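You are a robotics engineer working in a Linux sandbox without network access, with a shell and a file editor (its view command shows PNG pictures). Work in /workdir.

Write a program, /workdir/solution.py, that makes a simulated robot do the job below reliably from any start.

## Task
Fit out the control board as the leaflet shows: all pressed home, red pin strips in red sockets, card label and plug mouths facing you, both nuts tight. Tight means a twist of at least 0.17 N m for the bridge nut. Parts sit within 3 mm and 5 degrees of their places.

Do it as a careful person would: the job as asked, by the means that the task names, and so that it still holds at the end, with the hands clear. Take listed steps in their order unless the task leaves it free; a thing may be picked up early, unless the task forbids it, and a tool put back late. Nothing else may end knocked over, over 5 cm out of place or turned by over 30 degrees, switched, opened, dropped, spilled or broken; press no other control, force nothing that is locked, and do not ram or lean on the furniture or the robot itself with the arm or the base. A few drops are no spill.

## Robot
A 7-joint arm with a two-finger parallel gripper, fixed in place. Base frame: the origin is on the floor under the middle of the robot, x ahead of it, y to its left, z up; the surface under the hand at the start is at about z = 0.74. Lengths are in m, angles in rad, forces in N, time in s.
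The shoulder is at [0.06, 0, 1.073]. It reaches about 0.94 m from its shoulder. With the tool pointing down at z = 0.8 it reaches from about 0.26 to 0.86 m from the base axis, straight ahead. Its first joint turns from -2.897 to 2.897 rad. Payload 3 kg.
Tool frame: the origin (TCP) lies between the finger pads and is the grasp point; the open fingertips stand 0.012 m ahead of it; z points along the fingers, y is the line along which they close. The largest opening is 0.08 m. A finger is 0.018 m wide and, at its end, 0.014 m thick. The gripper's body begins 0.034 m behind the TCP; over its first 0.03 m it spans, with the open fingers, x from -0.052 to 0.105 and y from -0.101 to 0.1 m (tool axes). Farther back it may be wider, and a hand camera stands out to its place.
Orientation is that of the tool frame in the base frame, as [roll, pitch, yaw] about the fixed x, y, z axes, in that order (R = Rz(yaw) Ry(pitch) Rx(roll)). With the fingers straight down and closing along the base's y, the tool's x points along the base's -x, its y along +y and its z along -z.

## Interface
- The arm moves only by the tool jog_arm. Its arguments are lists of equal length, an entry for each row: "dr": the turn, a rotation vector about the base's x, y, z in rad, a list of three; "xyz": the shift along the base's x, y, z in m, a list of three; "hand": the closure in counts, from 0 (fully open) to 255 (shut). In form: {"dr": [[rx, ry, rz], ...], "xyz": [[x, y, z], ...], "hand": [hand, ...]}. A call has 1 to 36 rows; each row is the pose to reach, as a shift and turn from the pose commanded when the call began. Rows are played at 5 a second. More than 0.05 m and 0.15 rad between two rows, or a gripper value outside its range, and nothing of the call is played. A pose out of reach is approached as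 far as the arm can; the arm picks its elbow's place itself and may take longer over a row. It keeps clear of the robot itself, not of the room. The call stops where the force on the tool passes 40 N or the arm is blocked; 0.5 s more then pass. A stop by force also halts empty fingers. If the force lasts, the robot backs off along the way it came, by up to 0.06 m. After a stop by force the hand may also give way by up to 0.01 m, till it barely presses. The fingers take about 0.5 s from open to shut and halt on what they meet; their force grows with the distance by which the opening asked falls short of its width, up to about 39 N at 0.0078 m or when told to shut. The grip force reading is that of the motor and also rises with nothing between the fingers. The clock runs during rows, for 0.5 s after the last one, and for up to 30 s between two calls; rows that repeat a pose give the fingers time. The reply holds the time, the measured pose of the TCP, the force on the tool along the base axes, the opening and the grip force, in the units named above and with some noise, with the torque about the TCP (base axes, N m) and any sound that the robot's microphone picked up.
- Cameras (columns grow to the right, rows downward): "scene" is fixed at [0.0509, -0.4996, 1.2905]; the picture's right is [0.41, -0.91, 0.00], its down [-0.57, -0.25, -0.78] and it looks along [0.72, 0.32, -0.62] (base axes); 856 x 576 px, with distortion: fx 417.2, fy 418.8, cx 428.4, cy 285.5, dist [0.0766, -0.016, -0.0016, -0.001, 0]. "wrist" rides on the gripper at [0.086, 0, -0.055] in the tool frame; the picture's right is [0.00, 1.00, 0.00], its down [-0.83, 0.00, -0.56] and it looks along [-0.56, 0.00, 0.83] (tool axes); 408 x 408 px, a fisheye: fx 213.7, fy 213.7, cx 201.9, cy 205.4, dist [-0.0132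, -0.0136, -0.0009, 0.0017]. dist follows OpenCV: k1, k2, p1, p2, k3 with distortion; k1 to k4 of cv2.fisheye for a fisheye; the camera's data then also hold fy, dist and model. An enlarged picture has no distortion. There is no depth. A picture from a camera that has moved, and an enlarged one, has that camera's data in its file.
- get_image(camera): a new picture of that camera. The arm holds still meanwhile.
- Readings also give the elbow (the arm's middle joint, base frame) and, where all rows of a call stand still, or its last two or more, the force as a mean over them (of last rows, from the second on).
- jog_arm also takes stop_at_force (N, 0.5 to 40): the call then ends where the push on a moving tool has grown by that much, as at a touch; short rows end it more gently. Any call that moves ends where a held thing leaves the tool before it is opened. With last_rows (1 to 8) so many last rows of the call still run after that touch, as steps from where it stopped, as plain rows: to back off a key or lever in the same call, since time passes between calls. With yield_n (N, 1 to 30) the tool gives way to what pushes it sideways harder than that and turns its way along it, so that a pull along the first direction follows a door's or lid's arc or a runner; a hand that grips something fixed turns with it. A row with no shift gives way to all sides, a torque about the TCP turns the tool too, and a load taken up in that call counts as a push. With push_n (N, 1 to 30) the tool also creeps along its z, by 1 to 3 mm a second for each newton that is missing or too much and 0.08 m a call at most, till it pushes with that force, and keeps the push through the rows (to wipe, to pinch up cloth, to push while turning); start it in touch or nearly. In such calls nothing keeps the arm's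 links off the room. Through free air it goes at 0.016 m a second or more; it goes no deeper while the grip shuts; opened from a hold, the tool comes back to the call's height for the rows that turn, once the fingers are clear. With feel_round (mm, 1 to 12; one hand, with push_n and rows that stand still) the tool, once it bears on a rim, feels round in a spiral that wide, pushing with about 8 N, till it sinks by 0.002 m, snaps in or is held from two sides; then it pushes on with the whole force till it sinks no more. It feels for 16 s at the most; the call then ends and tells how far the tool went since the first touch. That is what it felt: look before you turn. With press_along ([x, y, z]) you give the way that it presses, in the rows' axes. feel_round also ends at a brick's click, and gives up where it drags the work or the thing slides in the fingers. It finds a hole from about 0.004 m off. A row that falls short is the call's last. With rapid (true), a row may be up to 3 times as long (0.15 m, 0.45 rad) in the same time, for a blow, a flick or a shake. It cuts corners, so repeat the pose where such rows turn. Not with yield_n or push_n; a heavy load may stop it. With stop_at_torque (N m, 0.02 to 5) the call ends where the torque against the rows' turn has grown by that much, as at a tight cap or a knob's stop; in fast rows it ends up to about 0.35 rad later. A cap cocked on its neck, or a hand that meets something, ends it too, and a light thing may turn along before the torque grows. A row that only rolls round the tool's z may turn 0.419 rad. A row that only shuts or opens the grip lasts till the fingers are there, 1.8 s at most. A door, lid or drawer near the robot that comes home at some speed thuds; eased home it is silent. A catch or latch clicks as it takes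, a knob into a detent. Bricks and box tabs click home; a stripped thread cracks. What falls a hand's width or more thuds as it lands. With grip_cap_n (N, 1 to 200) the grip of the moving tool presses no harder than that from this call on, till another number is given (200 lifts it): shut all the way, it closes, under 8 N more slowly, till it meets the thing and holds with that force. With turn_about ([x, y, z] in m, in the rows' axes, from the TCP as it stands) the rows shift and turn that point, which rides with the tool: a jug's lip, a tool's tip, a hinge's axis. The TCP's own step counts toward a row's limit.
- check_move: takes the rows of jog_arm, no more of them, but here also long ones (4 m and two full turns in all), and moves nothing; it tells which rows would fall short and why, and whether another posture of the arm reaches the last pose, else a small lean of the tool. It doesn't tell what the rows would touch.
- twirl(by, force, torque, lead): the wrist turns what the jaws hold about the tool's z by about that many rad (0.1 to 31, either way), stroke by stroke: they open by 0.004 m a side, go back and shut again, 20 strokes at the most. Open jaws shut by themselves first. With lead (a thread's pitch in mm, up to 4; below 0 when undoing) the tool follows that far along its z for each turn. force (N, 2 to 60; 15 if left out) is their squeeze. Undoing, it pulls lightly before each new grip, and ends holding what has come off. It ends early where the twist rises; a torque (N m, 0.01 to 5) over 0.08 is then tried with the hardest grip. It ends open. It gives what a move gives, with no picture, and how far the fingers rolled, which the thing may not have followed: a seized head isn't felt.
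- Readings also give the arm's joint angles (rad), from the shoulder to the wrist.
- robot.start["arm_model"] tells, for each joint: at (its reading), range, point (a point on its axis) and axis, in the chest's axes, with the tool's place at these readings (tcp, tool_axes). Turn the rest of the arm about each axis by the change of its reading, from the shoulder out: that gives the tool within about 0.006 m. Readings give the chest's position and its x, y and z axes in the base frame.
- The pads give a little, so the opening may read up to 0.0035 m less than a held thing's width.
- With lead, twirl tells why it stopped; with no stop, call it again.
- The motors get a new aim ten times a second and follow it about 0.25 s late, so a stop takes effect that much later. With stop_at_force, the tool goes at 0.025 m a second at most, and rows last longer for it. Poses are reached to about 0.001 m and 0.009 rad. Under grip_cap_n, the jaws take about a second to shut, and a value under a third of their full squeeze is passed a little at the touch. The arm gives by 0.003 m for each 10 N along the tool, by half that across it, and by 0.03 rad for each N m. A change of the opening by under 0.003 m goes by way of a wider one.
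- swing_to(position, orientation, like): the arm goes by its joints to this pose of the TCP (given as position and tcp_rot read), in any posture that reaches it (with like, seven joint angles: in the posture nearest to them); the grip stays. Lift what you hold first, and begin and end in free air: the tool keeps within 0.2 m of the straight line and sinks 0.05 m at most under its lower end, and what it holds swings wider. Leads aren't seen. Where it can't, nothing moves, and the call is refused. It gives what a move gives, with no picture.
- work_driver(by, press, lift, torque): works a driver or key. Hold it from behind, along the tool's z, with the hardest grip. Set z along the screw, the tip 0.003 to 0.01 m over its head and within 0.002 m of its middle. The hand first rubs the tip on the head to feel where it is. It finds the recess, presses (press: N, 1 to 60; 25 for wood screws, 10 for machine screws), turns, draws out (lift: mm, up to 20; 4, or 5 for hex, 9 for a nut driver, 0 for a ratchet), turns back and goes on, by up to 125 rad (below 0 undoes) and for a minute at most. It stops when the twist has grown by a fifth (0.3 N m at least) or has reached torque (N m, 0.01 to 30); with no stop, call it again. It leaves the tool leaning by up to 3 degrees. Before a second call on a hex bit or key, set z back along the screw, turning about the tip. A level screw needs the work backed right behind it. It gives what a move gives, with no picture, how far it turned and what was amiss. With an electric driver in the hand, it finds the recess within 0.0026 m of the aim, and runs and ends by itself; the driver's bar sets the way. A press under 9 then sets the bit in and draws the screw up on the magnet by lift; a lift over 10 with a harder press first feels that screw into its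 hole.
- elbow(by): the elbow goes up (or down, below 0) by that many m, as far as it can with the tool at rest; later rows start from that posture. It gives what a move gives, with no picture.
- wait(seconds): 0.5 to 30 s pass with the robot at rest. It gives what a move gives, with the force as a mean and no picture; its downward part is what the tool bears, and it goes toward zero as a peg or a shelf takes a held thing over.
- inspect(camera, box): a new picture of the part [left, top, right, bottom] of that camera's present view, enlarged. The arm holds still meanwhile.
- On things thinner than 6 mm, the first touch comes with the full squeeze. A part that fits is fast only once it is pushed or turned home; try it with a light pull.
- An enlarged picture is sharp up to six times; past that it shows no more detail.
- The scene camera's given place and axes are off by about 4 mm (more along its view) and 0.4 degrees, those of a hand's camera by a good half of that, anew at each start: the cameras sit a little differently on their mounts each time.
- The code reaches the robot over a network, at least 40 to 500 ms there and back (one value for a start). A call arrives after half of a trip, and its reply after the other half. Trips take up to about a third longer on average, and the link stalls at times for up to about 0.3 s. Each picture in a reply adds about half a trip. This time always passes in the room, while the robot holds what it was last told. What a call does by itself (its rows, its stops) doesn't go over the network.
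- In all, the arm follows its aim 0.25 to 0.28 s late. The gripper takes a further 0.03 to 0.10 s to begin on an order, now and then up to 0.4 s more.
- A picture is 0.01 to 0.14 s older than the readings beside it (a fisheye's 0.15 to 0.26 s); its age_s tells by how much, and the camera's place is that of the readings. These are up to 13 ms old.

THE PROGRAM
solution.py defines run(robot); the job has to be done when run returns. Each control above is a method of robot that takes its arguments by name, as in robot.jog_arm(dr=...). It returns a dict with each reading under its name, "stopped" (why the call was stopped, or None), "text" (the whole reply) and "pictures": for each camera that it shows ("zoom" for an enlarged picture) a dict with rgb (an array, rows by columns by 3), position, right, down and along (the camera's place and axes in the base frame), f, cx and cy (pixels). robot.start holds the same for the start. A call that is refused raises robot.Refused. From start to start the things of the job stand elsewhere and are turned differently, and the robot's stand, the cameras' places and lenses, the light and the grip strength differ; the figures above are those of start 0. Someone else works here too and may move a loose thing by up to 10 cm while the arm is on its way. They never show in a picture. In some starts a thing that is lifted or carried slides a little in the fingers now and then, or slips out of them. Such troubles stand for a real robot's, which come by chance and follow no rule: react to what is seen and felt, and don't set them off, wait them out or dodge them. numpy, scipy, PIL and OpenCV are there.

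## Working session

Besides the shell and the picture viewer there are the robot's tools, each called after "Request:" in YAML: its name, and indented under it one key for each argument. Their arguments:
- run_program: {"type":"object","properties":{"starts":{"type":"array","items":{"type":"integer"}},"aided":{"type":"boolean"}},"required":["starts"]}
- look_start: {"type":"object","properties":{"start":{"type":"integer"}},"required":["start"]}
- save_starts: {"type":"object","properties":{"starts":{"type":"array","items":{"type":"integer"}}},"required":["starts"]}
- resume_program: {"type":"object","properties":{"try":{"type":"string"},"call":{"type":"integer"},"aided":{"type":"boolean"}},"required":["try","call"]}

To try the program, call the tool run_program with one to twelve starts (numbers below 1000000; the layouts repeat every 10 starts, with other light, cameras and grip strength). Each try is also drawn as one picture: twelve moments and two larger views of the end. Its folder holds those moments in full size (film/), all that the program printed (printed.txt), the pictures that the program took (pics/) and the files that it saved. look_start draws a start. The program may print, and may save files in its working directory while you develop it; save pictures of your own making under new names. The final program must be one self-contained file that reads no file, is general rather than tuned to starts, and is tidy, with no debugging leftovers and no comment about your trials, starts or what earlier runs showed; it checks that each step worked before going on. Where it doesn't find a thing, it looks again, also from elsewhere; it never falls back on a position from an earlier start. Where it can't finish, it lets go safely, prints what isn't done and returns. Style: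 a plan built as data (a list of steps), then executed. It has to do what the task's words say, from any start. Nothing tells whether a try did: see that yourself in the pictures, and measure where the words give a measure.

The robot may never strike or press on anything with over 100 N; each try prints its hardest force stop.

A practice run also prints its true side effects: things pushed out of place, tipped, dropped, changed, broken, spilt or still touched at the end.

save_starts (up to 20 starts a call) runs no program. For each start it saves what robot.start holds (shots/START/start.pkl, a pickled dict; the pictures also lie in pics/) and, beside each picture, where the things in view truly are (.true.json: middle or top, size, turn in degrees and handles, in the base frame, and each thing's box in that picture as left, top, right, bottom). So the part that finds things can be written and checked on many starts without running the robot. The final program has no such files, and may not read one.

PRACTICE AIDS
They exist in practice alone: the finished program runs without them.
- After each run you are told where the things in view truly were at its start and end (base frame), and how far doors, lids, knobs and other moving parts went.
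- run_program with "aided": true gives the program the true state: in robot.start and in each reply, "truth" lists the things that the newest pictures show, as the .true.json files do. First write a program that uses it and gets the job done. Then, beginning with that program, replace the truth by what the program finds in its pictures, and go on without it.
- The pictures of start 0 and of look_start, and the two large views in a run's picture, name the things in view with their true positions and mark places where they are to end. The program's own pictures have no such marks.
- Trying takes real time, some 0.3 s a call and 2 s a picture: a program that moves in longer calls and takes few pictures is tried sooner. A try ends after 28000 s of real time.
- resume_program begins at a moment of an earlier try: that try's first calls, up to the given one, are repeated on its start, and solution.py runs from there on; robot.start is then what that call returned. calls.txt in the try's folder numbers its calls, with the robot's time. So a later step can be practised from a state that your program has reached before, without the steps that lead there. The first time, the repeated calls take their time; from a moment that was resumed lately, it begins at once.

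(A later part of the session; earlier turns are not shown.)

Request:
run_program:
  starts: [101,102,103,104,106,107,108,109]
  aided: false

```text
start 101: the program ran to its end; ended at 2275 s after 1034 calls; force stops 0; side effects: none; picture: runs/035_start101/film.png
truly, at the start (base frame, m): control board middle [0.646, 0.061, 0.77], turned -92.0 degrees; fan bridge middle [0.581, 0.333, 0.761], turned -90.0 degrees; blue stepper driver middle [0.829, 0.296, 0.751], turned 89.0 degrees; blue stepper driver middle [0.768, -0.011, 0.751], turned -17.0 degrees; blue stepper driver middle [0.531, 0.112, 0.751], turned -144.0 degrees; blue stepper driver middle [0.395, 0.245, 0.751], turned 150.0 degrees; gold stepper driver middle [0.754, 0.471, 0.751], turned -13.0 degrees; gold stepper driver middle [0.507, 0.424, 0.75], turned -161.0 degrees; red fuse middle [0.476, -0.273, 0.742], turned -118.0 degrees; blue fuse middle [0.708, -0.241, 0.746], turned -67.0 degrees; yellow fuse middle [0.542, -0.14, 0.746], turned 93.0 degrees; terminal plug middle [0.472, 0.083, 0.751], turned -174.0 degrees; terminal plug middle [0.479, -0.008, 0.751], turned 103.0 degrees; terminal plug middle [0.77, -0.074, 0.751], turned 33.0 degrees; plug-in relay middle [0.79, -0.309, 0.755], turned -64.0 degrees; radio module middle [0.732, -0.42, 0.748], turned -138.0 degrees
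truly, at the end (base frame, m): control board middle [0.645, 0.062, 0.77], turned -91.0 degrees; fan bridge middle [0.685, 0.061, 0.79], turned 89.0 degrees; blue stepper driver middle [0.686, 0.106, 0.765], turned -91.0 degrees; gold stepper driver middle [0.684, 0.016, 0.765], turned -91.0 degrees; red fuse middle [0.643, 0.153, 0.764], turned 89.0 degrees; blue fuse middle [0.642, 0.119, 0.764], turned 89.0 degrees; yellow fuse middle [0.641, 0.085, 0.764], turned 89.0 degrees; terminal plug middle [0.6, 0.12, 0.764], turned -91.0 degrees; terminal plug middle [0.601, 0.153, 0.765], turned -91.0 degrees; terminal plug middle [0.599, 0.086, 0.764], turned -91.0 degrees; plug-in relay middle [0.6, 0.047, 0.768], turned 89.0 degrees; radio module middle [0.601, 0.008, 0.763], turned -91.0 degrees; memory card middle [0.641, -0.026, 0.768], turned -92.0 degrees; memory stick middle [0.596, -0.031, 0.772], turned -91.0 degrees; bridge nut middle [0.682, -0.045, 0.793], turned -130.0 degrees; bridge nut middle [0.687, 0.167, 0.793], turned 67.0 degrees
relay: the relay isn't where it was
The board is fitted out.
395 MB 2275 s 81 cpu 229 pics

start 102: the program ran to its end; ended at 2620 s after 1290 calls; force stops 0; side effects: none; picture: runs/035_start102/film.png
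truly, at the start (base frame, m): control board middle [0.648, 0.102, 0.77], turned -95.0 degrees; fan bridge middle [0.5, 0.123, 0.747], turned 84.0 degrees; blue stepper driver middle [0.736, 0.571, 0.751], turned 19.0 degrees; blue stepper driver middle [0.634, 0.526, 0.751], turned 41.0 degrees; blue stepper driver middle [0.736, 0.528, 0.747], turned 179.0 degrees; blue stepper driver middle [0.754, 0.358, 0.755], turned -133.0 degrees; gold stepper driver middle [0.473, 0.296, 0.751], turned 103.0 degrees; gold stepper driver middle [0.667, 0.432, 0.755], turned 131.0 degrees; red fuse middle [0.401, -0.138, 0.742], turned 145.0 degrees; blue fuse middle [0.771, -0.029, 0.742], turned -139.0 degrees; yellow fuse middle [0.553, -0.283, 0.746], turned 146.0 degrees; terminal plug middle [0.674, -0.127, 0.755], turned 44.0 degrees; terminal plug middle [0.82, -0.204, 0.751], turned 180.0 degrees; terminal plug middle [0.776, 0.037, 0.751], turned 35.0 degrees; plug-in relay middle [0.638, -0.38, 0.755], turned -113.0 degrees; radio module middle [0.543, -0.145, 0.752], turned 117.0 degrees
truly, at the end (base frame, m): control board middle [0.65, 0.102, 0.77], turned -95.0 degrees; fan bridge middle [0.691, 0.099, 0.79], turned -95.0 degrees; red fuse middle [0.654, 0.193, 0.764], turned 85.0 degrees; blue fuse middle [0.651, 0.158, 0.764], turned 85.0 degrees; yellow fuse middle [0.648, 0.125, 0.764], turned 85.0 degrees; terminal plug middle [0.609, 0.162, 0.764], turned -95.0 degrees; terminal plug middle [0.612, 0.196, 0.764], turned -95.0 degrees; terminal plug middle [0.606, 0.128, 0.764], turned -95.0 degrees; plug-in relay middle [0.605, 0.09, 0.768], turned -95.0 degrees; radio module middle [0.603, 0.051, 0.763], turned -95.0 degrees; memory card middle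 [0.64, 0.015, 0.768], turned -95.0 degrees; memory stick middle [0.596, 0.012, 0.772], turned 85.0 degrees; bridge nut middle [0.681, -0.007, 0.793], turned 45.0 degrees; bridge nut middle [0.699, 0.204, 0.793], turned -174.0 degrees; control board leaflet middle [0.922, 0.09, 0.873], turned -90.0 degrees; control board parts tray middle [0.651, 0.384, 0.747], turned -90.0 degrees
yellow fuse: no way to take hold of it
fan bridge: the grip on the fan bridge failed
fan bridge: the grip on the fan bridge failed
fan bridge: the grip on the fan bridge failed
The board is fitted out.
431 MB 2620 s 113 cpu 324 pics

start 103: the program ran to its end; ended at 2598 s after 1199 calls; force stops 0; side effects: none; picture: runs/035_start103/film.png
truly, at the start (base frame, m): control board middle [0.669, -0.002, 0.77], turned -86.0 degrees; fan bridge middle [0.518, 0.321, 0.758], turned -28.0 degrees; blue stepper driver middle [0.555, 0.147, 0.751], turned 0.0 degrees; blue stepper driver middle [0.737, 0.302, 0.758], turned -132.0 degrees; blue stepper driver middle [0.784, 0.09, 0.751], turned -14.0 degrees; blue stepper driver middle [0.675, 0.459, 0.751], turned 69.0 degrees; gold stepper driver middle [0.555, -0.01, 0.751], turned -131.0 degrees; gold stepper driver middle [0.558, 0.107, 0.751], turned 117.0 degrees; red fuse middle [0.624, -0.207, 0.746], turned 70.0 degrees; blue fuse middle [0.451, -0.243, 0.742], turned 139.0 degrees; yellow fuse middle [0.822, -0.304, 0.742], turned -47.0 degrees; terminal plug middle [0.768, -0.228, 0.755], turned -75.0 degrees; terminal plug middle [0.504, -0.305, 0.751], turned -27.0 degrees; terminal plug middle [0.622, -0.249, 0.755], turned 33.0 degrees; plug-in relay middle [0.404, -0.327, 0.755], turned -146.0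 degrees; radio module middle [0.633, -0.475, 0.748], turned 4.0 degrees
truly, at the end (base frame, m): control board middle [0.671, -0.003, 0.77], turned -87.0 degrees; fan bridge middle [0.71, 0.0, 0.79], turned 93.0 degrees; red fuse middle [0.661, 0.087, 0.764], turned 93.0 degrees; blue fuse middle [0.663, 0.053, 0.764], turned 93.0 degrees; yellow fuse middle [0.665, 0.019, 0.764], turned 93.0 degrees; terminal plug middle [0.623, 0.017, 0.764], turned -86.0 degrees; terminal plug middle [0.621, 0.05, 0.764], turned -86.0 degrees; terminal plug middle [0.619, 0.085, 0.764], turned -87.0 degrees; plug-in relay middle [0.628, -0.021, 0.768], turned 93.0 degrees; radio module middle [0.632, -0.06, 0.762], turned -87.0 degrees; memory card middle [0.674, -0.091, 0.768], turned -87.0 degrees; memory stick middle [0.63, -0.099, 0.772], turned -87.0 degrees; bridge nut middle [0.717, -0.106, 0.793], turned -159.0 degrees; bridge nut middle [0.704, 0.105, 0.793], turned 109.0 degrees; control board fittings tray middle [0.651, -0.288, 0.748], turned -90.0 degrees; control board leaflet middle [0.913, -0.022, 0.873], turned -90.0 degrees
blue driver: it is caught in its tray
The board is fitted out.
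405 MB 2598 s 118 cpu 263 pics

start 104: the program ran to its end; ended at 2655 s after 1070 calls; force stops 0; side effects: none; picture: runs/035_start104/film.png
truly, at the start (base frame, m): control board middle [0.684, 0.05, 0.77], turned -90.0 degrees; fan bridge middle [0.546, 0.304, 0.76], turned -87.0 degrees; blue stepper driver middle [0.735, 0.231, 0.755], turned 53.0 degrees; blue stepper driver middle [0.867, 0.355, 0.751], turned 33.0 degrees; blue stepper driver middle [0.82, 0.323, 0.751], turned -42.0 degrees; blue stepper driver middle [0.703, 0.535, 0.751], turned 61.0 degrees; gold stepper driver middle [0.536, 0.11, 0.751], turned 139.0 degrees; gold stepper driver middle [0.687, 0.296, 0.755], turned -143.0 degrees; red fuse middle [0.731, -0.09, 0.742], turned 96.0 degrees; blue fuse middle [0.505, 0.011, 0.742], turned -122.0 degrees; yellow fuse middle [0.546, -0.055, 0.742], turned -34.0 degrees; terminal plug middle [0.438, -0.015, 0.751], turned 130.0 degrees; terminal plug middle [0.617, -0.143, 0.75], turned -92.0 degrees; terminal plug middle [0.678, -0.144, 0.755], turned -120.0 degrees; plug-in relay middle [0.648, -0.409, 0.748], turned -178.0 degrees; radio module middle [0.478, -0.39, 0.748], turned -71.0 degrees
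truly, at the end (base frame, m): control board middle [0.685, 0.05, 0.77], turned -90.0 degrees; fan bridge middle [0.725, 0.051, 0.79], turned 90.0 degrees; red fuse middle [0.68, 0.14, 0.764], turned 90.0 degrees; blue fuse middle [0.68, 0.106, 0.764], turned 90.0 degrees; yellow fuse middle [0.681, 0.072, 0.764], turned 90.0 degrees; terminal plug middle [0.638, 0.106, 0.764], turned -90.0 degrees; terminal plug middle [0.639, 0.072, 0.764], turned -90.0 degrees; terminal plug middle [0.638, 0.14, 0.764], turned -90.0 degrees; plug-in relay middle [0.641, 0.034, 0.768], turned 90.0 degrees; radio module middle [0.643, -0.005, 0.763], turned -90.0 degrees; memory card middle [0.683, -0.038, 0.768], turned -90.0 degrees; memory stick middle [0.639, -0.044, 0.772], turned -90.0 degrees; bridge nut middle [0.724, 0.156, 0.793], turned 46.0 degrees; bridge nut middle [0.725, -0.056, 0.793], turned 179.0 degrees; control board fittings tray middle [0.652, -0.237, 0.748], turned -90.0 degrees; control board leaflet middle [0.897, 0.071, 0.873], turned -88.0 degrees
blue driver: no way to take hold of it
The board is fitted out.
410 MB 2654 s 74 cpu 240 pics

start 106: the program ran to its end; ended at 2613 s after 1129 calls; force stops 1, the hardest at 40 N; side effects: none; picture: runs/035_start106/film.png
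truly, at the start (base frame, m): control board middle [0.519, -0.033, 0.77], turned 4.0 degrees; fan bridge middle [0.506, 0.215, 0.754], turned -89.0 degrees; blue stepper driver middle [0.83, 0.311, 0.751], turned 131.0 degrees; blue stepper driver middle [0.742, -0.008, 0.751], turned 14.0 degrees; blue stepper driver middle [0.749, 0.114, 0.751], turned -155.0 degrees; blue stepper driver middle [0.718, 0.166, 0.757], turned -22.0 degrees; gold stepper driver middle [0.594, 0.234, 0.755], turned -134.0 degrees; gold stepper driver middle [0.622, 0.375, 0.755], turned -173.0 degrees; red fuse middle [0.719, 0.051, 0.742], turned 98.0 degrees; blue fuse middle [0.767, -0.245, 0.742], turned -173.0 degrees; yellow fuse middle [0.718, -0.147, 0.742], turned -94.0 degrees; terminal plug middle [0.523, -0.38, 0.755], turned -57.0 degrees; terminal plug middle [0.659, 0.08, 0.751], turned -112.0 degrees; terminal plug middle [0.667, -0.307, 0.755], turned 176.0 degrees; plug-in relay middle [0.64, 0.125, 0.755], turned -41.0 degrees; radio module middle [0.512, -0.236, 0.753], turned 104.0 degrees
truly, at the end (base frame, m): control board middle [0.519, -0.034, 0.77], turned 3.0 degrees; fan bridge middle [0.516, 0.007, 0.79], turned 3.0 degrees; blue stepper driver middle [0.531, 0.007, 0.765], turned 3.0 degrees; blue stepper driver middle [0.441, 0.002, 0.765], turned 3.0 degrees; blue stepper driver middle [0.501, 0.006, 0.765], turned 3.0 degrees; blue stepper driver middle [0.471, 0.004, 0.765], turned 3.0 degrees; gold stepper driver middle [0.561, 0.009, 0.765], turned 3.0 degrees; gold stepper driver middle [0.591, 0.011, 0.765], turned 3.0 degrees; red fuse middle [0.429, -0.043, 0.764], turned -177.0 degrees; blue fuse middle [0.463, -0.041, 0.764], turned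 -177.0 degrees; yellow fuse middle [0.497, -0.039, 0.764], turned -177.0 degrees; terminal plug middle [0.432, -0.085, 0.764], turned 3.0 degrees; terminal plug middle [0.499, -0.081, 0.764], turned 3.0 degrees; terminal plug middle [0.465, -0.083, 0.764], turned 3.0 degrees; plug-in relay middle [0.537, -0.077, 0.768], turned -177.0 degrees; radio module middle [0.576, -0.072, 0.763], turned 3.0 degrees
fan bridge: something is in the hand's way: stopped in row 12: the force on the tool changed by as much as was asked; the commanded pose now lies on the row's line, as far along as the tool got
fan bridge: stopped in row 1: the force on the tool passed its limit at 40 N (the readings are from after the stop); the commanded pose is now the measured one
The board is fitted out.
387 MB 2613 s 83 cpu 267 pics

start 107: the program ran to its end; ended at 3232 s after 1903 calls; force stops 0; side effects: none; picture: runs/035_start107/film.png
truly, at the start (base frame, m): control board middle [0.578, 0.009, 0.77], turned -166.0 degrees; fan bridge middle [0.543, 0.258, 0.76], turned -61.0 degrees; blue stepper driver middle [0.789, 0.334, 0.751], turned 133.0 degrees; blue stepper driver middle [0.722, 0.472, 0.751], turned 33.0 degrees; blue stepper driver middle [0.747, 0.144, 0.751], turned -115.0 degrees; blue stepper driver middle [0.705, 0.373, 0.755], turned 49.0 degrees; gold stepper driver middle [0.609, 0.393, 0.755], turned 2.0 degrees; gold stepper driver middle [0.786, 0.114, 0.751], turned -87.0 degrees; red fuse middle [0.686, -0.184, 0.746], turned -180.0 degrees; blue fuse middle [0.642, -0.353, 0.746], turned -40.0 degrees; yellow fuse middle [0.627, -0.178, 0.746], turned 69.0 degrees; terminal plug middle [0.69, -0.219, 0.755], turned -59.0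 degrees; terminal plug middle [0.766, -0.286, 0.755], turned -118.0 degrees; terminal plug middle [0.664, -0.145, 0.751], turned 156.0 degrees; plug-in relay middle [0.684, -0.494, 0.755], turned -116.0 degrees; radio module middle [0.545, -0.178, 0.752], turned -164.0 degrees
truly, at the end (base frame, m): control board middle [0.579, 0.009, 0.77], turned -166.0 degrees; fan bridge middle [0.542, 0.258, 0.76], turned -61.0 degrees; blue stepper driver middle [0.632, -0.019, 0.765], turned -166.0 degrees; blue stepper driver middle [0.574, -0.033, 0.765], turned -166.0 degrees; blue stepper driver middle [0.603, -0.026, 0.765], turned -166.0 degrees; blue stepper driver middle [0.661, -0.011, 0.765], turned -166.0 degrees; gold stepper driver middle [0.545, -0.041, 0.765], turned -166.0 degrees; gold stepper driver middle [0.516, -0.048, 0.765], turned -166.0 degrees; red fuse middle [0.665, 0.035, 0.764], turned -166.0 degrees; blue fuse middle [0.632, 0.027, 0.764], turned 14.0 degrees; yellow fuse middle [0.6, 0.019, 0.764], turned 14.0 degrees; terminal plug middle [0.589, 0.059, 0.764], turned -166.0 degrees; terminal plug middle [0.622, 0.067, 0.764], turned -166.0 degrees; terminal plug middle [0.655, 0.076, 0.764], turned -166.0 degrees; plug-in relay middle [0.684, -0.494, 0.755], turned -116.0 degrees; radio module middle [0.4, -0.301, 0.748], turned -1.0 degrees
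blue driver: the blue driver isn't where it was
yellow fuse: it is caught in its tray
yellow fuse: not in sight
memory stick: the grip on the memory stick failed
memory stick: the grip on the memory stick failed
memory stick: the grip on the memory stick failed
memory stick: stopped in row 9: the held thing left the tool; the commanded pose is now the measured one
Not done: radio module, relay, fan bridge, nut, nut
412 MB 3232 s 146 cpu 534 pics

start 108: the program ran to its end; ended at 2461 s after 1197 calls; force stops 0; side effects: none; picture: runs/035_start108/film.png
truly, at the start (base frame, m): control board middle [0.633, 0.094, 0.77], turned -86.0 degrees; fan bridge middle [0.537, 0.381, 0.759], turned -119.0 degrees; blue stepper driver middle [0.747, 0.344, 0.755], turned 68.0 degrees; blue stepper driver middle [0.44, 0.139, 0.751], turned 72.0 degrees; blue stepper driver middle [0.758, 0.146, 0.751], turned 72.0 degrees; blue stepper driver middle [0.765, 0.304, 0.755], turned 114.0 degrees; gold stepper driver middle [0.66, 0.277, 0.755], turned -19.0 degrees; gold stepper driver middle [0.462, 0.234, 0.751], turned 109.0 degrees; red fuse middle [0.551, -0.295, 0.746], turned 98.0 degrees; blue fuse middle [0.703, -0.112, 0.746], turned -119.0 degrees; yellow fuse middle [0.771, 0.107, 0.742], turned 6.0 degrees; terminal plug middle [0.457, -0.095, 0.751], turned -42.0 degrees; terminal plug middle [0.873, -0.23, 0.751], turned 42.0 degrees; terminal plug middle [0.707, -0.357, 0.751], turned 95.0 degrees; plug-in relay middle [0.8, -0.179, 0.755], turned -114.0 degrees; radio module middle [0.41, -0.073, 0.748], turned 152.0 degrees
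truly, at the end (base frame, m): control board middle [0.633, 0.093, 0.77], turned -86.0 degrees; fan bridge middle [0.673, 0.095, 0.79], turned 94.0 degrees; red fuse middle [0.623, 0.183, 0.764], turned 94.0 degrees; blue fuse middle [0.625, 0.149, 0.764], turned 94.0 degrees; yellow fuse middle [0.628, 0.115, 0.764], turned 94.0 degrees; terminal plug middle [0.581, 0.179, 0.764], turned -86.0 degrees; terminal plug middle [0.586, 0.111, 0.764], turned -86.0 degrees; terminal plug middle [0.584, 0.146, 0.764], turned -86.0 degrees; plug-in relay middle [0.591, 0.074, 0.768], turned -86.0 degrees; radio module middle [0.595, 0.035, 0.763], turned -86.0 degrees; memory card middle [0.638, 0.005, 0.768], turned -86.0 degrees; memory stick middle [0.594, -0.004, 0.772], turned 94.0 degrees; bridge nut middle [0.681, -0.01, 0.793], turned -155.0 degrees; bridge nut middle [0.666, 0.201, 0.793], turned -149.0 degrees; control board fittings tray middle [0.651, -0.187, 0.748], turned -90.0 degrees; control board leaflet middle [0.908, 0.098, 0.873], turned -90.0 degrees
plug: the plug isn't where it was
plug: the plug isn't where it was
The board is fitted out.
400 MB 2460 s 71 cpu 270 pics

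start 109: the program ran to its end; ended at 2747 s after 1334 calls; force stops 2, the hardest at 40 N; side effects: none; picture: runs/035_start109/film.png
truly, at the start (base frame, m): control board middle [0.661, 0.048, 0.77], turned -90.0 degrees; fan bridge middle [0.469, 0.402, 0.747], turned -98.0 degrees; blue stepper driver middle [0.728, 0.435, 0.755], turned -22.0 degrees; blue stepper driver middle [0.568, 0.357, 0.755], turned 66.0 degrees; blue stepper driver middle [0.66, 0.345, 0.755], turned 91.0 degrees; blue stepper driver middle [0.716, 0.393, 0.755], turned 77.0 degrees; gold stepper driver middle [0.655, 0.383, 0.755], turned 97.0 degrees; gold stepper driver middle [0.495, 0.087, 0.751], turned 136.0 degrees; red fuse middle [0.866, -0.275, 0.742], turned 24.0 degrees; blue fuse middle [0.536, -0.29, 0.75], turned 91.0 degrees; yellow fuse middle [0.695, -0.277, 0.746], turned -83.0 degrees; terminal plug middle [0.618, -0.138, 0.755], turned -69.0 degrees; terminal plug middle [0.559, 0.055, 0.751], turned 92.0 degrees; terminal plug middle [0.771, -0.076, 0.751], turned 61.0 degrees; plug-in relay middle [0.508, -0.131, 0.755], turned 153.0 degrees; radio module middle [0.746, -0.388, 0.75], turned -4.0 degrees
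truly, at the end (base frame, m): control board middle [0.661, 0.048, 0.77], turned -90.0 degrees; fan bridge middle [0.701, 0.048, 0.79], turned 90.0 degrees; gold stepper driver middle [0.701, -0.027, 0.765], turned -90.0 degrees; red fuse middle [0.656, 0.138, 0.764], turned -90.0 degrees; blue fuse middle [0.657, 0.104, 0.764], turned 90.0 degrees; yellow fuse middle [0.657, 0.07, 0.764], turned -90.0 degrees; terminal plug middle [0.614, 0.138, 0.764], turned -90.0 degrees; terminal plug middle [0.615, 0.069, 0.764], turned -90.0 degrees; terminal plug middle [0.615, 0.104, 0.764], turned -90.0 degrees; plug-in relay middle [0.617, 0.032, 0.768], turned -90.0 degrees; radio module middle [0.619, -0.008, 0.763], turned -90.0 degrees; memory card middle [0.659, -0.04, 0.768], turned -90.0 degrees; memory stick middle [0.615, -0.047, 0.772], turned -90.0 degrees; bridge nut middle [0.701, -0.058, 0.793], turned -151.0 degrees; bridge nut middle [0.7, 0.154, 0.793], turned -71.0 degrees; control board fittings tray middle [0.651, -0.237, 0.748], turned -90.0 degrees
blue driver: the blue driver isn't where it was
memory card: stopped in row 1: the force on the tool passed its limit at 40 N (the readings are from after the stop); the commanded pose is now the measured one
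radio module: the grip on the radio module failed
fan bridge: something is in the hand's way: stopped in row 6: the held thing left the tool; the commanded pose is now the measured one
fan bridge: the grip on the fan bridge failed
The board is fitted out.
418 MB 2746 s 129 cpu 339 pics
```

```bash
cd /workdir; for s in 101 102 103 104 106 107 108 109; do echo "== $s"; grep -E "STEP TROUBLE|BUG|twirl|FITTED.*False|ADOPTED|CAUGHT|MOVE NONE|40 N" runs/035_start$s/log.txt | cut -c1-190; done
```

```text
== 101
1635.9  67.0 p171 STEP TROUBLE the relay isn't where it was
1910.4  78.7 p217  twirl {'by': 25, 'force': 30, 'torque': 0.22, 'lead': 1} z 70.3 19.722 7 [0.02, 0.01, 0.0] q7 2.00  None
1980.7  78.8 p217  twirl {'by': 25, 'force': 30, 'torque': 0.22, 'lead': 1} z 62.2 17.994 8 [-0.03, 0.02, -0.01] q7 0.85  the twist at the wrist rose to the torque asked for
2113.8  80.2 p224  twirl {'by': 25, 'force': 30, 'torque': 0.22, 'lead': 1} z 64.9 19.548 7 [0.0, 0.0, 0.0] q7 1.97  None
2182.1  80.3 p224  twirl {'by': 25, 'force': 30, 'torque': 0.22, 'lead': 1} z 61.7 17.994 8 [0.01, -0.01, -0.01] q7 0.77  the twist at the wrist rose to the torque asked for
== 102
1062.3  54.9 p141 MOVE NONE
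1062.3  54.9 p141 STEP TROUBLE no way to take hold of it
1900.0  83.3 p218 STEP TROUBLE the grip on the fan bridge failed
1977.5  91.4 p247 STEP TROUBLE the grip on the fan bridge failed
2062.3  99.6 p276 STEP TROUBLE the grip on the fan bridge failed
2203.5 108.5 p309  twirl {'by': 25, 'force': 30, 'torque': 0.22, 'lead': 1} z 63.3 19.548 7 [-0.01, 0.01, -0.01] q7 1.98  None
2273.6 108.6 p309  twirl {'by': 25, 'force': 30, 'torque': 0.22, 'lead': 1} z 62.8 15.708 6 [0.03, -0.01, -0.02] q7 1.97  None
2334.0 108.7 p309  twirl {'by': 25, 'force': 30, 'torque': 0.22, 'lead': 1} z 62.7 2.339 3 [0.03, 0.0, 0.03] q7 0.93  the twist at the wrist rose to the torque asked for
2456.3 111.8 p319  twirl {'by': 25, 'force': 30, 'torque': 0.22, 'lead': 1} z 64.7 19.548 7 [-0.01, -0.01, 0.0] q7 2.06  None
2526.0 111.9 p319  twirl {'by': 25, 'force': 30, 'torque': 0.22, 'lead': 1} z 60.7 17.994 8 [-0.02, -0.03, 0.0] q7 0.88  the twist at the wrist rose to the torque asked for
== 103
 258.0  23.6 p85  CAUGHT
 260.9  23.6 p85 STEP TROUBLE it is caught in its tray
 553.9  32.5 p126  CAUGHT
2242.6 115.6 p251  twirl {'by': 25, 'force': 30, 'torque': 0.22, 'lead': 1} z 65.2 19.373 7 [0.02, 0.04, -0.01] q7 1.97  None
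2312.9 115.8 p251  twirl {'by': 25, 'force': 30, 'torque': 0.22, 'lead': 1} z 61.0 18.012 8 [0.05, 0.02, -0.01] q7 1.03  the twist at the wrist rose to the torque asked for
2435.8 116.9 p258  twirl {'by': 25, 'force': 30, 'torque': 0.22, 'lead': 1} z 64.1 19.722 7 [0.0, -0.02, 0.01] q7 1.97  None
2503.2 117.1 p258  twirl {'by': 25, 'force': 30, 'torque': 0.22, 'lead': 1} z 59.8 18.012 8 [0.03, 0.0, 0.03] q7 0.67  the twist at the wrist rose to the torque asked for
== 104
 619.0  28.9 p106 MOVE NONE
 619.0  28.9 p106 STEP TROUBLE no way to take hold of it
2217.4  69.6 p225  twirl {'by': 25, 'force': 30, 'torque': 0.22, 'lead': 1} z 64.2 19.199 7 [0.02, -0.01, -0.01] q7 1.97  None
2288.4  69.7 p225  twirl {'by': 25, 'force': 30, 'torque': 0.22, 'lead': 1} z 60.3 18.85 7 [0.0, -0.03, 0.02] q7 1.95  None
2359.0  69.7 p225  twirl {'by': 25, 'force': 30, 'torque': 0.22, 'lead': 1} z 63.7 0.035 2 [-0.01, -0.01, 0.01] q7 -0.69  the twist at the wrist rose to the torque asked for
2483.8  73.2 p235  twirl {'by': 25, 'force': 30, 'torque': 0.22, 'lead': 1} z 64.9 19.548 7 [0.05, 0.03, 0.02] q7 1.91  None
2546.8  73.3 p235  twirl {'by': 25, 'force': 30, 'torque': 0.22, 'lead': 1} z 61.4 15.708 6 [-0.01, 0.0, 0.01] q7 1.93  None
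2607.8  73.3 p235  twirl {'by': 25, 'force': 30, 'torque': 0.22, 'lead': 1} z 63.4 2.339 3 [0.0, -0.01, 0.02] q7 0.62  the twist at the wrist rose to the torque asked for
== 106
1869.5  60.8 p185 STEP TROUBLE something is in the hand's way: stopped in row 12: the force on the tool changed by as much as was asked; the commanded pose now lies on the row's lin
2015.4  70.3 p219    ! jog_arm  stopped in row 1: the force on the tool passed its limit at 40 N (the readings are from after the stop); the commanded pose is now [-0.2, 0.3, 0.1]
2016.4  70.3 p219 TROUBLE in grip stopped in row 1: the force on the tool passed its limit at 40 N (the readings are from after the stop); the commanded pose is now the measured one s1528 e0
2016.4  70.3 p219 TROUBLE in take stopped in row 1: the force on the tool passed its limit at 40 N (the readings are from after the stop); the commanded pose is now the measured one s1528 e0
2016.4  70.3 p219 STEP TROUBLE stopped in row 1: the force on the tool passed its limit at 40 N (the readings are from after the stop); the commanded pose is now the measured one
2172.6  79.0 p252  twirl {'by': 25, 'force': 30, 'torque': 0.22, 'lead': 1} z 65.5 18.326 7 [-0.02, -0.01, -0.01] q7 2.09  None
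2236.1  79.2 p252  twirl {'by': 25, 'force': 30, 'torque': 0.22, 'lead': 1} z 61.5 18.85 7 [0.02, 0.0, -0.02] q7 2.09  None
2306.9  79.2 p252  twirl {'by': 25, 'force': 30, 'torque': 0.22, 'lead': 1} z 63.4 0.541 2 [0.01, 0.02, 0.0] q7 -0.89  the twist at the wrist rose to the torque asked for
2436.0  82.2 p262  twirl {'by': 25, 'force': 30, 'torque': 0.22, 'lead': 1} z 64.5 18.151 7 [0.03, 0.0, -0.01] q7 2.08  None
2498.5  82.3 p262  twirl {'by': 25, 'force': 30, 'torque': 0.22, 'lead': 1} z 61.7 18.85 7 [0.02, 0.02, 0.03] q7 2.07  None
2569.1  82.3 p262  twirl {'by': 25, 'force': 30, 'torque': 0.22, 'lead': 1} z 62.4 0.716 2 [0.02, 0.01, 0.0] q7 -0.64  the twist at the wrist rose to the torque asked for
== 107
 255.2  22.2 p98 STEP TROUBLE the blue driver isn't where it was
 360.6  29.8 p142  load s144 e0.87 c0.99 l205 dinf [ 0.    0.   -2.37] [144, 146, 146, 99, 70] ADOPTED -2.4 no truth
 557.5  32.7 p154  load s127 e0.91 c0.96 l189 dinf [ 0.   0.  -1.5] [127, 104, 100, 88, 24] ADOPTED -1.5 no truth
1178.3  44.9 p192  CAUGHT
1185.8  44.9 p192 STEP TROUBLE it is caught in its tray
1297.5  61.5 p242 STEP TROUBLE not in sight
1865.2  80.0 p307 STEP TROUBLE the grip on the memory stick failed
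1984.5  91.4 p352 STEP TROUBLE the grip on the memory stick failed
2063.9 100.4 p383 STEP TROUBLE the grip on the memory stick failed
2156.0 109.3 p418 STEP TROUBLE stopped in row 9: the held thing left the tool; the commanded pose is now the measured one
== 108
1273.8  38.8 p157 STEP TROUBLE the plug isn't where it was
1365.5  45.4 p186 STEP TROUBLE the plug isn't where it was
2030.7  66.8 p255  twirl {'by': 25, 'force': 30, 'torque': 0.22, 'lead': 1} z 65.4 16.232 6 [-0.03, -0.01, 0.0] q7 2.08  None
2091.4  66.9 p255  twirl {'by': 25, 'force': 30, 'torque': 0.22, 'lead': 1} z 61.5 18.85 7 [0.01, 0.02, -0.02] q7 2.07  None
2159.9  67.0 p255  twirl {'by': 25, 'force': 30, 'torque': 0.22, 'lead': 1} z 62.6 2.251 3 [-0.02, 0.0, 0.01] q7 0.95  the twist at the wrist rose to the torque asked for
2305.7  70.0 p265  twirl {'by': 25, 'force': 30, 'torque': 0.22, 'lead': 1} z 65.7 19.722 7 [-0.02, -0.01, 0.0] q7 2.05  None
2367.2  70.1 p265  twirl {'by': 25, 'force': 30, 'torque': 0.22, 'lead': 1} z 60.8 18.012 8 [-0.03, -0.03, -0.02] q7 0.72  the twist at the wrist rose to the torque asked for
== 109
 461.5  26.5 p99 STEP TROUBLE the blue driver isn't where it was
1575.6  55.1 p188    ! jog_arm  stopped in row 1: the force on the tool passed its limit at 40 N (the readings are from after the stop); the commanded pose is now [0.2, 0.1, 0.0]
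1576.4  55.1 p188 TROUBLE in release stopped in row 1: the force on the tool passed its limit at 40 N (the readings are from after the stop); the commanded pose is now the measured one s756 
1576.4  55.1 p188 TROUBLE in press_home stopped in row 1: the force on the tool passed its limit at 40 N (the readings are from after the stop); the commanded pose is now the measured one s7
1576.4  55.1 p188 STEP TROUBLE stopped in row 1: the force on the tool passed its limit at 40 N (the readings are from after the stop); the commanded pose is now the measured one
1597.3  55.1 p188    ! jog_arm  stopped in row 25: the force on the tool passed its limit at 40 N (the readings are from after the stop); the commanded pose is no [0.4, 0.0, 0.3]
1837.8  94.3 p224 STEP TROUBLE the grip on the radio module failed
2081.7 107.2 p262 STEP TROUBLE something is in the hand's way: stopped in row 6: the held thing left the tool; the commanded pose is now the measured one
2165.9 115.1 p291 STEP TROUBLE the grip on the fan bridge failed
2320.1 124.4 p324  twirl {'by': 25, 'force': 30, 'torque': 0.22, 'lead': 1} z 65.8 19.199 7 [-0.05, 0.03, 0.01] q7 1.95  None
2390.3 124.6 p324  twirl {'by': 25, 'force': 30, 'torque': 0.22, 'lead': 1} z 61.3 18.85 7 [-0.01, -0.01, 0.01] q7 1.94  None
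2459.3 124.6 p324  twirl {'by': 25, 'force': 30, 'torque': 0.22, 'lead': 1} z 63.0 0.017 2 [0.0, -0.03, -0.02] q7 -0.70  the twist at the wrist rose to the torque asked for
2572.0 128.1 p334  twirl {'by': 25, 'force': 30, 'torque': 0.22, 'lead': 1} z 65.7 16.406 6 [-0.01, 0.01, 0.02] q7 1.95  None
2632.5 128.2 p334  twirl {'by': 25, 'force': 30, 'torque': 0.22, 'lead': 1} z 61.8 15.708 6 [-0.02, -0.01, 0.02] q7 1.92  None
2693.1 128.3 p334  twirl {'by': 25, 'force': 30, 'torque': 0.22, 'lead': 1} z 61.7 5.428 4 [0.02, -0.05, -0.01] q7 0.65  the twist at the wrist rose to the torque asked for
```

View /workdir/runs/035_start107/film.png

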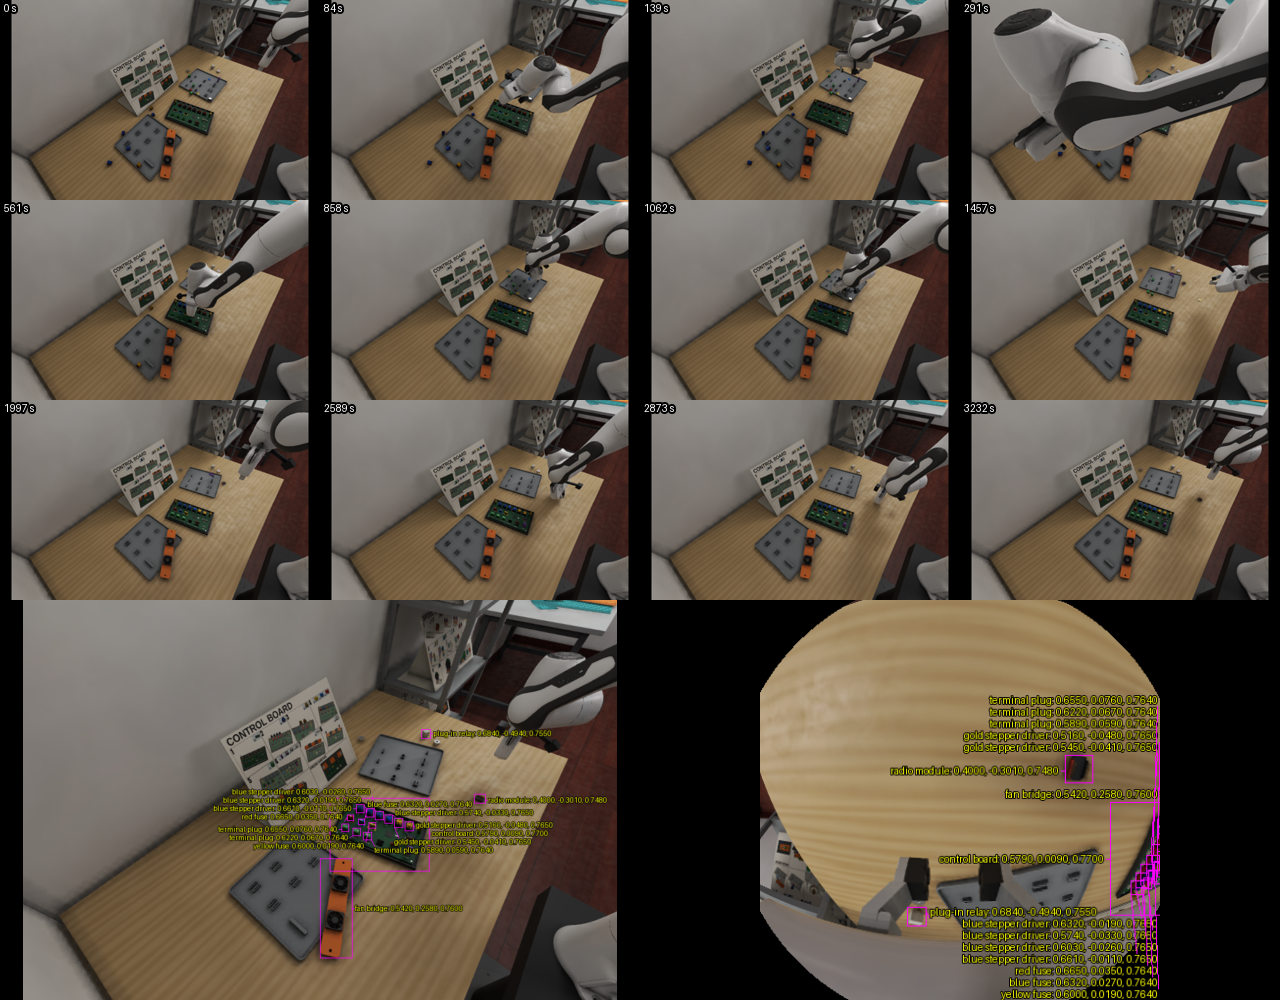

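```bash
cd /workdir; cut -c1-220 runs/035_start107/log.txt | grep -v "swing\|travel" | awk '$1>1820' | grep -v "push\|  off" | head -110
```

```text
1820.9  77.4 p305    ! jog_arm snap  [1.4, -1.8, 16.4]
1844.4  77.5 p305  top True
1844.4  77.6 p306 FITTED plug True s125 e0.97 c0.94 l118 dinf [-22.2 -46.8 12.8|-3.0 0.3 0.6] tight s119 e0.97 c0.94 l102 dinf no truth
1844.4  77.6 p306 === STEP 12 memory stick
1844.4  79.9 p306 MOVE table memory stick (673.1 -419.9 8.1|-90.0 0.0 73.1) -> [ 419. -296.] [x y-17 p0>y13 p-0 a9 w15.8 o25.8 c5.7]
1857.5  80.0 p307  over s147 e0.95 c0.95 l87 dinf [-0.07 -0.1   0.  ] no truth
1859.0  80.0 p307    ! jog_arm  stopped in row 14: the force on the tool changed by as much as was asked; the commanded pose now lies on the row's line, as far al [0.9, -0.3, 0.5]
1865.2  80.0 p307 TROUBLE in grip the grip on the memory stick failed s147 e0.95 c0.95 l87 dinf
1865.2  80.0 p307 TROUBLE in take the grip on the memory stick failed s147 e0.95 c0.95 l87 dinf
1865.2  80.0 p307 STEP TROUBLE the grip on the memory stick failed
1906.5  80.7 p331 swept 308
1959.8  87.6 p351 identify [ 629. -402.   25.] [332, 334] memory stick s288 e0.76 c0.92 l221 dinf (630.8 -406.9 7.9|89.6 -3.8 72.9);
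1959.8  87.8 p351 identify [466.  62.   9.] [338, 351] nut s-94 e0.22 c0.38 l196 dinf (470.4 56.3 14.1|75.0 32.0 -177.5);
1959.8  88.0 p351 identify [555.  82.   9.] [339, 344] nut s-65 e0.35 c0.37 l172 dinf (555.6 85.2 12.6|-97.6 -13.1 -175.0);
1959.8  88.2 p351 identify [578.  88.   9.] [340, 345] nut s-99 e0.30 c0.39 l132 dinf (576.3 90.8 4.7|-18.2 -56.9 139.5);
1959.8  88.4 p351 identify [601.  94.   9.] [341, 346] nut s-35 e0.28 c0.49 l193 dinf (597.1 107.6 16.9|60.7 -5.6 16.9);
1959.8  88.6 p351 identify [624.  99.   9.] [342, 347] nut s-41 e0.34 c0.44 l175 dinf (628.3 110.1 8.6|58.9 -2.0 14.9);
1959.8  88.8 p351 identify [648. 105.   9.] [343, 348] nut s-40 e0.35 c0.44 l158 dinf (647.8 113.6 6.5|45.6 43.7 -20.0);
1959.8  88.9 p351 identify [482. 372.   9.] [349, 350]
1959.8  89.3 p351 identify [ 863. -320.    9.] [336, 337] nut s251 e0.94 c0.77 l219 dinf (867.0 -319.5 0.3|0.0 0.0 -85.6);
1959.8  89.6 p351 surveyed; missing []
1959.8  91.3 p351 MOVE table memory stick (630.8 -406.9 8.1|90.0 0.0 72.8) -> [ 381. -304.] [x y-17 p0>y13 p-0 a9 w15.8 o25.8 c5.7]
1976.6  91.4 p352  over s129 e0.81 c0.95 l87 dinf [-0.02 -0.01 -0.  ] no truth
1984.5  91.4 p352 TROUBLE in grip the grip on the memory stick failed s129 e0.81 c0.95 l87 dinf
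1984.5  91.4 p352 TROUBLE in take the grip on the memory stick failed s129 e0.81 c0.95 l87 dinf
1984.5  91.4 p352 STEP TROUBLE the grip on the memory stick failed
2022.5  92.2 p376 swept 353
2047.8  98.9 p382 identify [ 635. -409.   19.] [377, 379] memory stick s283 e0.76 c0.92 l218 dinf (631.1 -406.9 7.6|-89.7 2.7 -107.3);
2047.8  99.2 p382 identify [ 661. -412.   13.] [378, 380] memory stick s324 e0.91 c0.92 l223 dinf (673.0 -419.9 8.6|90.7 3.3 -106.8);
2047.8  99.3 p382 identify [486.  60.   9.] [381, 382]
2047.8  99.4 p382 surveyed; missing []
2047.8 100.3 p382 MOVE table memory stick (673.0 -419.8 8.1|90.0 -0.0 -106.9) -> [ 419. -296.] [x y-17 p0>y13 p-0 a9 w15.8 o25.8 c5.7]
2056.0 100.4 p383  over s147 e0.93 c0.94 l89 dinf [ 0.04 -0.01  0.  ] no truth
2063.9 100.4 p383 TROUBLE in grip the grip on the memory stick failed s147 e0.93 c0.94 l89 dinf
2063.9 100.4 p383 TROUBLE in take the grip on the memory stick failed s147 e0.93 c0.94 l89 dinf
2063.9 100.4 p383 STEP TROUBLE the grip on the memory stick failed
2104.6 101.2 p407 swept 384
2128.3 107.8 p417 identify [ 629. -405.   25.] [408, 410] memory stick s284 e0.82 c0.93 l210 dinf (630.8 -407.9 7.7|-89.4 3.7 -108.1);
2128.3 107.9 p417 identify [462.  58.   9.] [412, 415]
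2128.3 107.9 p417 identify [484.  63.   9.] [413, 416]
2128.3 108.0 p417 identify [505.  69.   9.] [414, 417]
2128.3 108.2 p417 surveyed; missing []
2128.3 109.1 p417 MOVE table memory stick (630.8 -407.9 8.1|-90.0 -0.0 -108.1) -> [ 386. -313.] [x y-18 p-27>y42 p-27 a34 w15.8 o21.8 c5.6]
2137.6 109.2 p418  over s74 e0.91 c0.90 l53 dinf [-0.04 -0.02 -0.  ] no truth
2150.2 109.2 p418  took 14.9 [ 0.48  0.   -0.15]
2153.7 109.3 p418    ! jog_arm thud stopped in row 9: the held thing left the tool; the commanded pose is now the measured one [0.7, -0.6, 1.2]
2156.0 109.3 p418 TROUBLE in set_down stopped in row 9: the held thing left the tool; the commanded pose is now the measured one s74 e0.91 c0.90 l53 dinf
2156.0 109.3 p418 STEP TROUBLE stopped in row 9: the held thing left the tool; the commanded pose is now the measured one
2196.9 110.0 p442 swept 419
2238.0 117.1 p464 identify [ 629. -404.   25.] [443, 446]
2238.0 117.3 p464 identify [ 430. -273.    9.] [444, 447] memory stick s331 e0.90 c0.88 l263 dinf (424.0 -276.9 3.9|-90.6 2.6 -52.6);
2238.0 117.3 p464 identify [460.  61.   9.] [449, 462]
2238.0 117.4 p464 identify [482.  66.   9.] [450, 456]
2238.0 117.4 p464 identify [504.  71.   9.] [451, 457]
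2238.0 117.5 p464 identify [548.  80.   9.] [452, 458]
2238.0 117.5 p464 identify [575.  87.   9.] [453, 459]
2238.0 117.6 p464 identify [602.  94.   9.] [454, 460]
2238.0 117.6 p464 identify [630. 101.   9.] [455, 461]
2238.0 117.7 p464 identify [482. 372.   9.] [463, 464]
2238.0 117.9 p464 surveyed; missing []
2238.0 118.1 p464 MOVE holder memory stick (424.0 -276.9 4.2|-90.0 -0.0 -52.6) -> [ 629. -404.] [x y37 p51>y15 p-39 a52 w15.8 o25.8 c6.0]
2246.2 118.2 p465  over s197 e0.98 c0.99 l117 dinf [-0.67 -0.21 -0.  ] no truth
2257.6 118.2 p465  took 15.1 [-0.12  0.   -0.2 ]
2265.4 118.3 p466  load s122 e0.89 c0.86 l66 dinf [0.  0.  1.1] [122, 107, 60, 58, -5]  no truth
2286.5 118.8 p468 identify [ 629. -404.   25.] [467, 468] memory stick s259 e0.92 c0.91 l171 dinf (629.2 -403.8 5.1|0.6 -0.6 -74.2);
2286.5 118.9 p468 MOVE socket memory stick (629.2 -403.8 5.1|0.6 -0.6 -74.2) -> [476.  31.] [y y-74 p-1>y-166 p0 a288 w7.9 o18.3 c0.0]
2292.7 119.0 p469  over s96 e0.95 c0.94 l84 dinf [ 0.02 -0.06  0.  ] no truth
2304.2 119.0 p469  took 7.6 [0.52 0.   0.1 ]
2319.3 119.2 p470  load s54 e0.84 c0.80 l55 dinf [ 0.   -0.    0.35] [54, 54, 38, 34, 25]  no truth
2319.3 119.2 p470  fixture s920 e0.86 c0.90 l449 dinf [0.53 0.23]
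2323.2 119.2 p470    ! jog_arm snap  [-1.0, -0.4, 19.6]
2346.8 119.3 p470  top True
2346.8 119.3 p471 FITTED memory stick True s84 e0.97 c0.94 l62 dinf [94.6 -45.9 13.3|-0.3 -1.9 -0.3] tight s80 e0.96 c0.91 l63 dinf no truth
2346.8 119.3 p471 === STEP 13 memory card
2346.8 120.3 p471 MOVE socket memory card (614.6 -347.8 4.3|-6.5 -0.0 -75.7) -> [493. -10.] [y y104 p0>y14 p-0 a324 w2.2 o15.8 c0.0]
2354.1 120.4 p472  over s98 e0.96 c0.97 l165 dinf [-0.34 -0.19  0.  ] no truth
2365.5 120.4 p472  took 1.4 [-0.21  0.    0.62]
2371.9 120.5 p473  load s39 e0.92 c1.00 l55 dinf [ 0.   -0.    0.09] [39, 39, 50, 49, 49]  no truth
2371.9 120.5 p473  fixture s1419 e0.85 c0.87 l606 dinf [0.17 0.  ]
2375.9 120.5 p473    ! jog_arm snap  [0.0, 0.2, 19.8]
2399.0 120.6 p473  top True
2399.0 120.7 p474 FITTED memory card True s35 e0.84 c0.31 l104 dinf [86.4 -2.9 15.7|-0.9 5.8 -5.3] tight s104 e0.99 c1.00 l165 dinf no truth
2399.0 120.7 p474 === STEP 14 radio module
2399.0 122.2 p474 MOVE table radio module (541.9 -381.6 16.6|180.0 0.0 157.4) -> [ 393. -300.] [y y157 p42>y-0 p-14 a40 w20.4 o30.5 c6.6]
2414.4 122.3 p475  over s174 e0.93 c0.88 l198 dinf [ 0.11 -0.27  0.  ] no truth
2428.9 122.3 p475  took 20.6 [-0.53  0.    0.38]
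2455.1 122.8 p477 identify [ 400. -300.   12.] [476, 477] radio module s354 e0.86 c0.95 l469 d61 (409.2 -299.7 16.7|-179.9 0.4 -0.1);
2455.1 123.4 p477 MOVE table radio module (409.1 -299.7 16.6|180.0 -0.0 -0.1) -> [ 393. -300.] [y y-0 p30>y0 p-26 a55 w20.4 o30.5 c5.9]
2460.8 123.5 p478  over s186 e0.90 c0.98 l212 dinf [-0.4  -0.19  0.  ] no truth
2472.3 123.5 p478  took 20.1 [ 0.28  0.   -0.36]
2496.6 124.0 p480 identify [ 400. -300.   12.] [479, 480] radio module s356 e0.87 c0.95 l468 d61 (410.0 -300.0 16.8|180.0 0.5 0.6);
2496.6 124.6 p480 MOVE table radio module (409.9 -300.0 16.6|-180.0 -0.0 0.6) -> [ 393. -300.] [y y1 p30>y0 p-26 a55 w20.4 o30.5 c5.9]
2502.5 124.7 p481  over s191 e0.92 c0.98 l209 dinf [-0.1   0.04  0.  ] no truth
2514.1 124.7 p481  took 19.7 [-0.18  0.   -0.28]
2538.1 125.1 p483 identify [ 400. -300.   12.] [482, 483] radio module s361 e0.88 c0.95 l468 d61 (409.4 -301.2 16.8|179.7 0.3 0.1);
2538.1 125.7 p483 MOVE table radio module (409.4 -301.2 16.6|-180.0 -0.0 0.1) -> [ 400. -300.] [y y0 p-0>y0 p0 a54 w20.4 o30.5 c2.3]
2542.3 125.8 p484  over s173 e0.89 c1.00 l222 dinf [-0.1  -0.08  0.  ] no truth
2553.7 125.8 p484  took 19.8 [-0.67  0.    0.65]
2571.7 126.3 p486 identify [ 400. -300.    8.] [485, 486] radio module s354 e0.87 c0.94 l472 d62 (400.0 -300.8 16.7|179.9 0.4 -0.1);
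2571.7 126.9 p486 MOVE table radio module (400.0 -300.8 16.6|-180.0 -0.0 -0.1) -> [ 393. -300.] [y y-0 p30>y0 p-26 a55 w20.4 o30.5 c5.9]
2577.8 127.0 p487  over s196 e0.93 c1.00 l211 dinf [-0.13 -0.01  0.  ] no truth
2589.2 127.1 p487  took 19.9 [0.74 0.   0.83]
2613.0 127.6 p489 identify [ 400. -300.   12.] [488, 489] radio module s354 e0.87 c0.95 l470 d62 (409.6 -300.1 16.9|179.7 0.6 0.2);
2613.0 128.1 p489 MOVE table radio module (409.6 -300.1 16.6|-180.0 -0.0 0.2) -> [ 393. -300.] [y y0 p30>y-0 p-26 a55 w20.4 o30.5 c5.9]
2618.8 128.2 p490  over s190 e0.91 c0.98 l212 dinf [-0.2   0.11  0.  ] no truth
2630.1 128.2 p490  took 20.3 [0.13 0.   0.25]
2654.0 128.6 p492 identify [ 400. -300.   12.] [491, 492] radio module s358 e0.87 c0.95 l470 d62 (409.5 -300.5 16.6|179.6 0.3 -0.5);
2654.0 129.1 p492 MOVE table radio module (409.5 -300.6 16.6|-180.0 -0.0 -0.5) -> [ 393. -300.] [y y-0 p30>y-0 p-26 a55 w20.4 o30.5 c5.9]
2659.7 129.1 p493  over s192 e0.91 c1.00 l212 dinf [-0.4 -0.2  0. ] no truth
2672.7 129.1 p493  took 19.8 [ 0.29  0.   -0.7 ]
```

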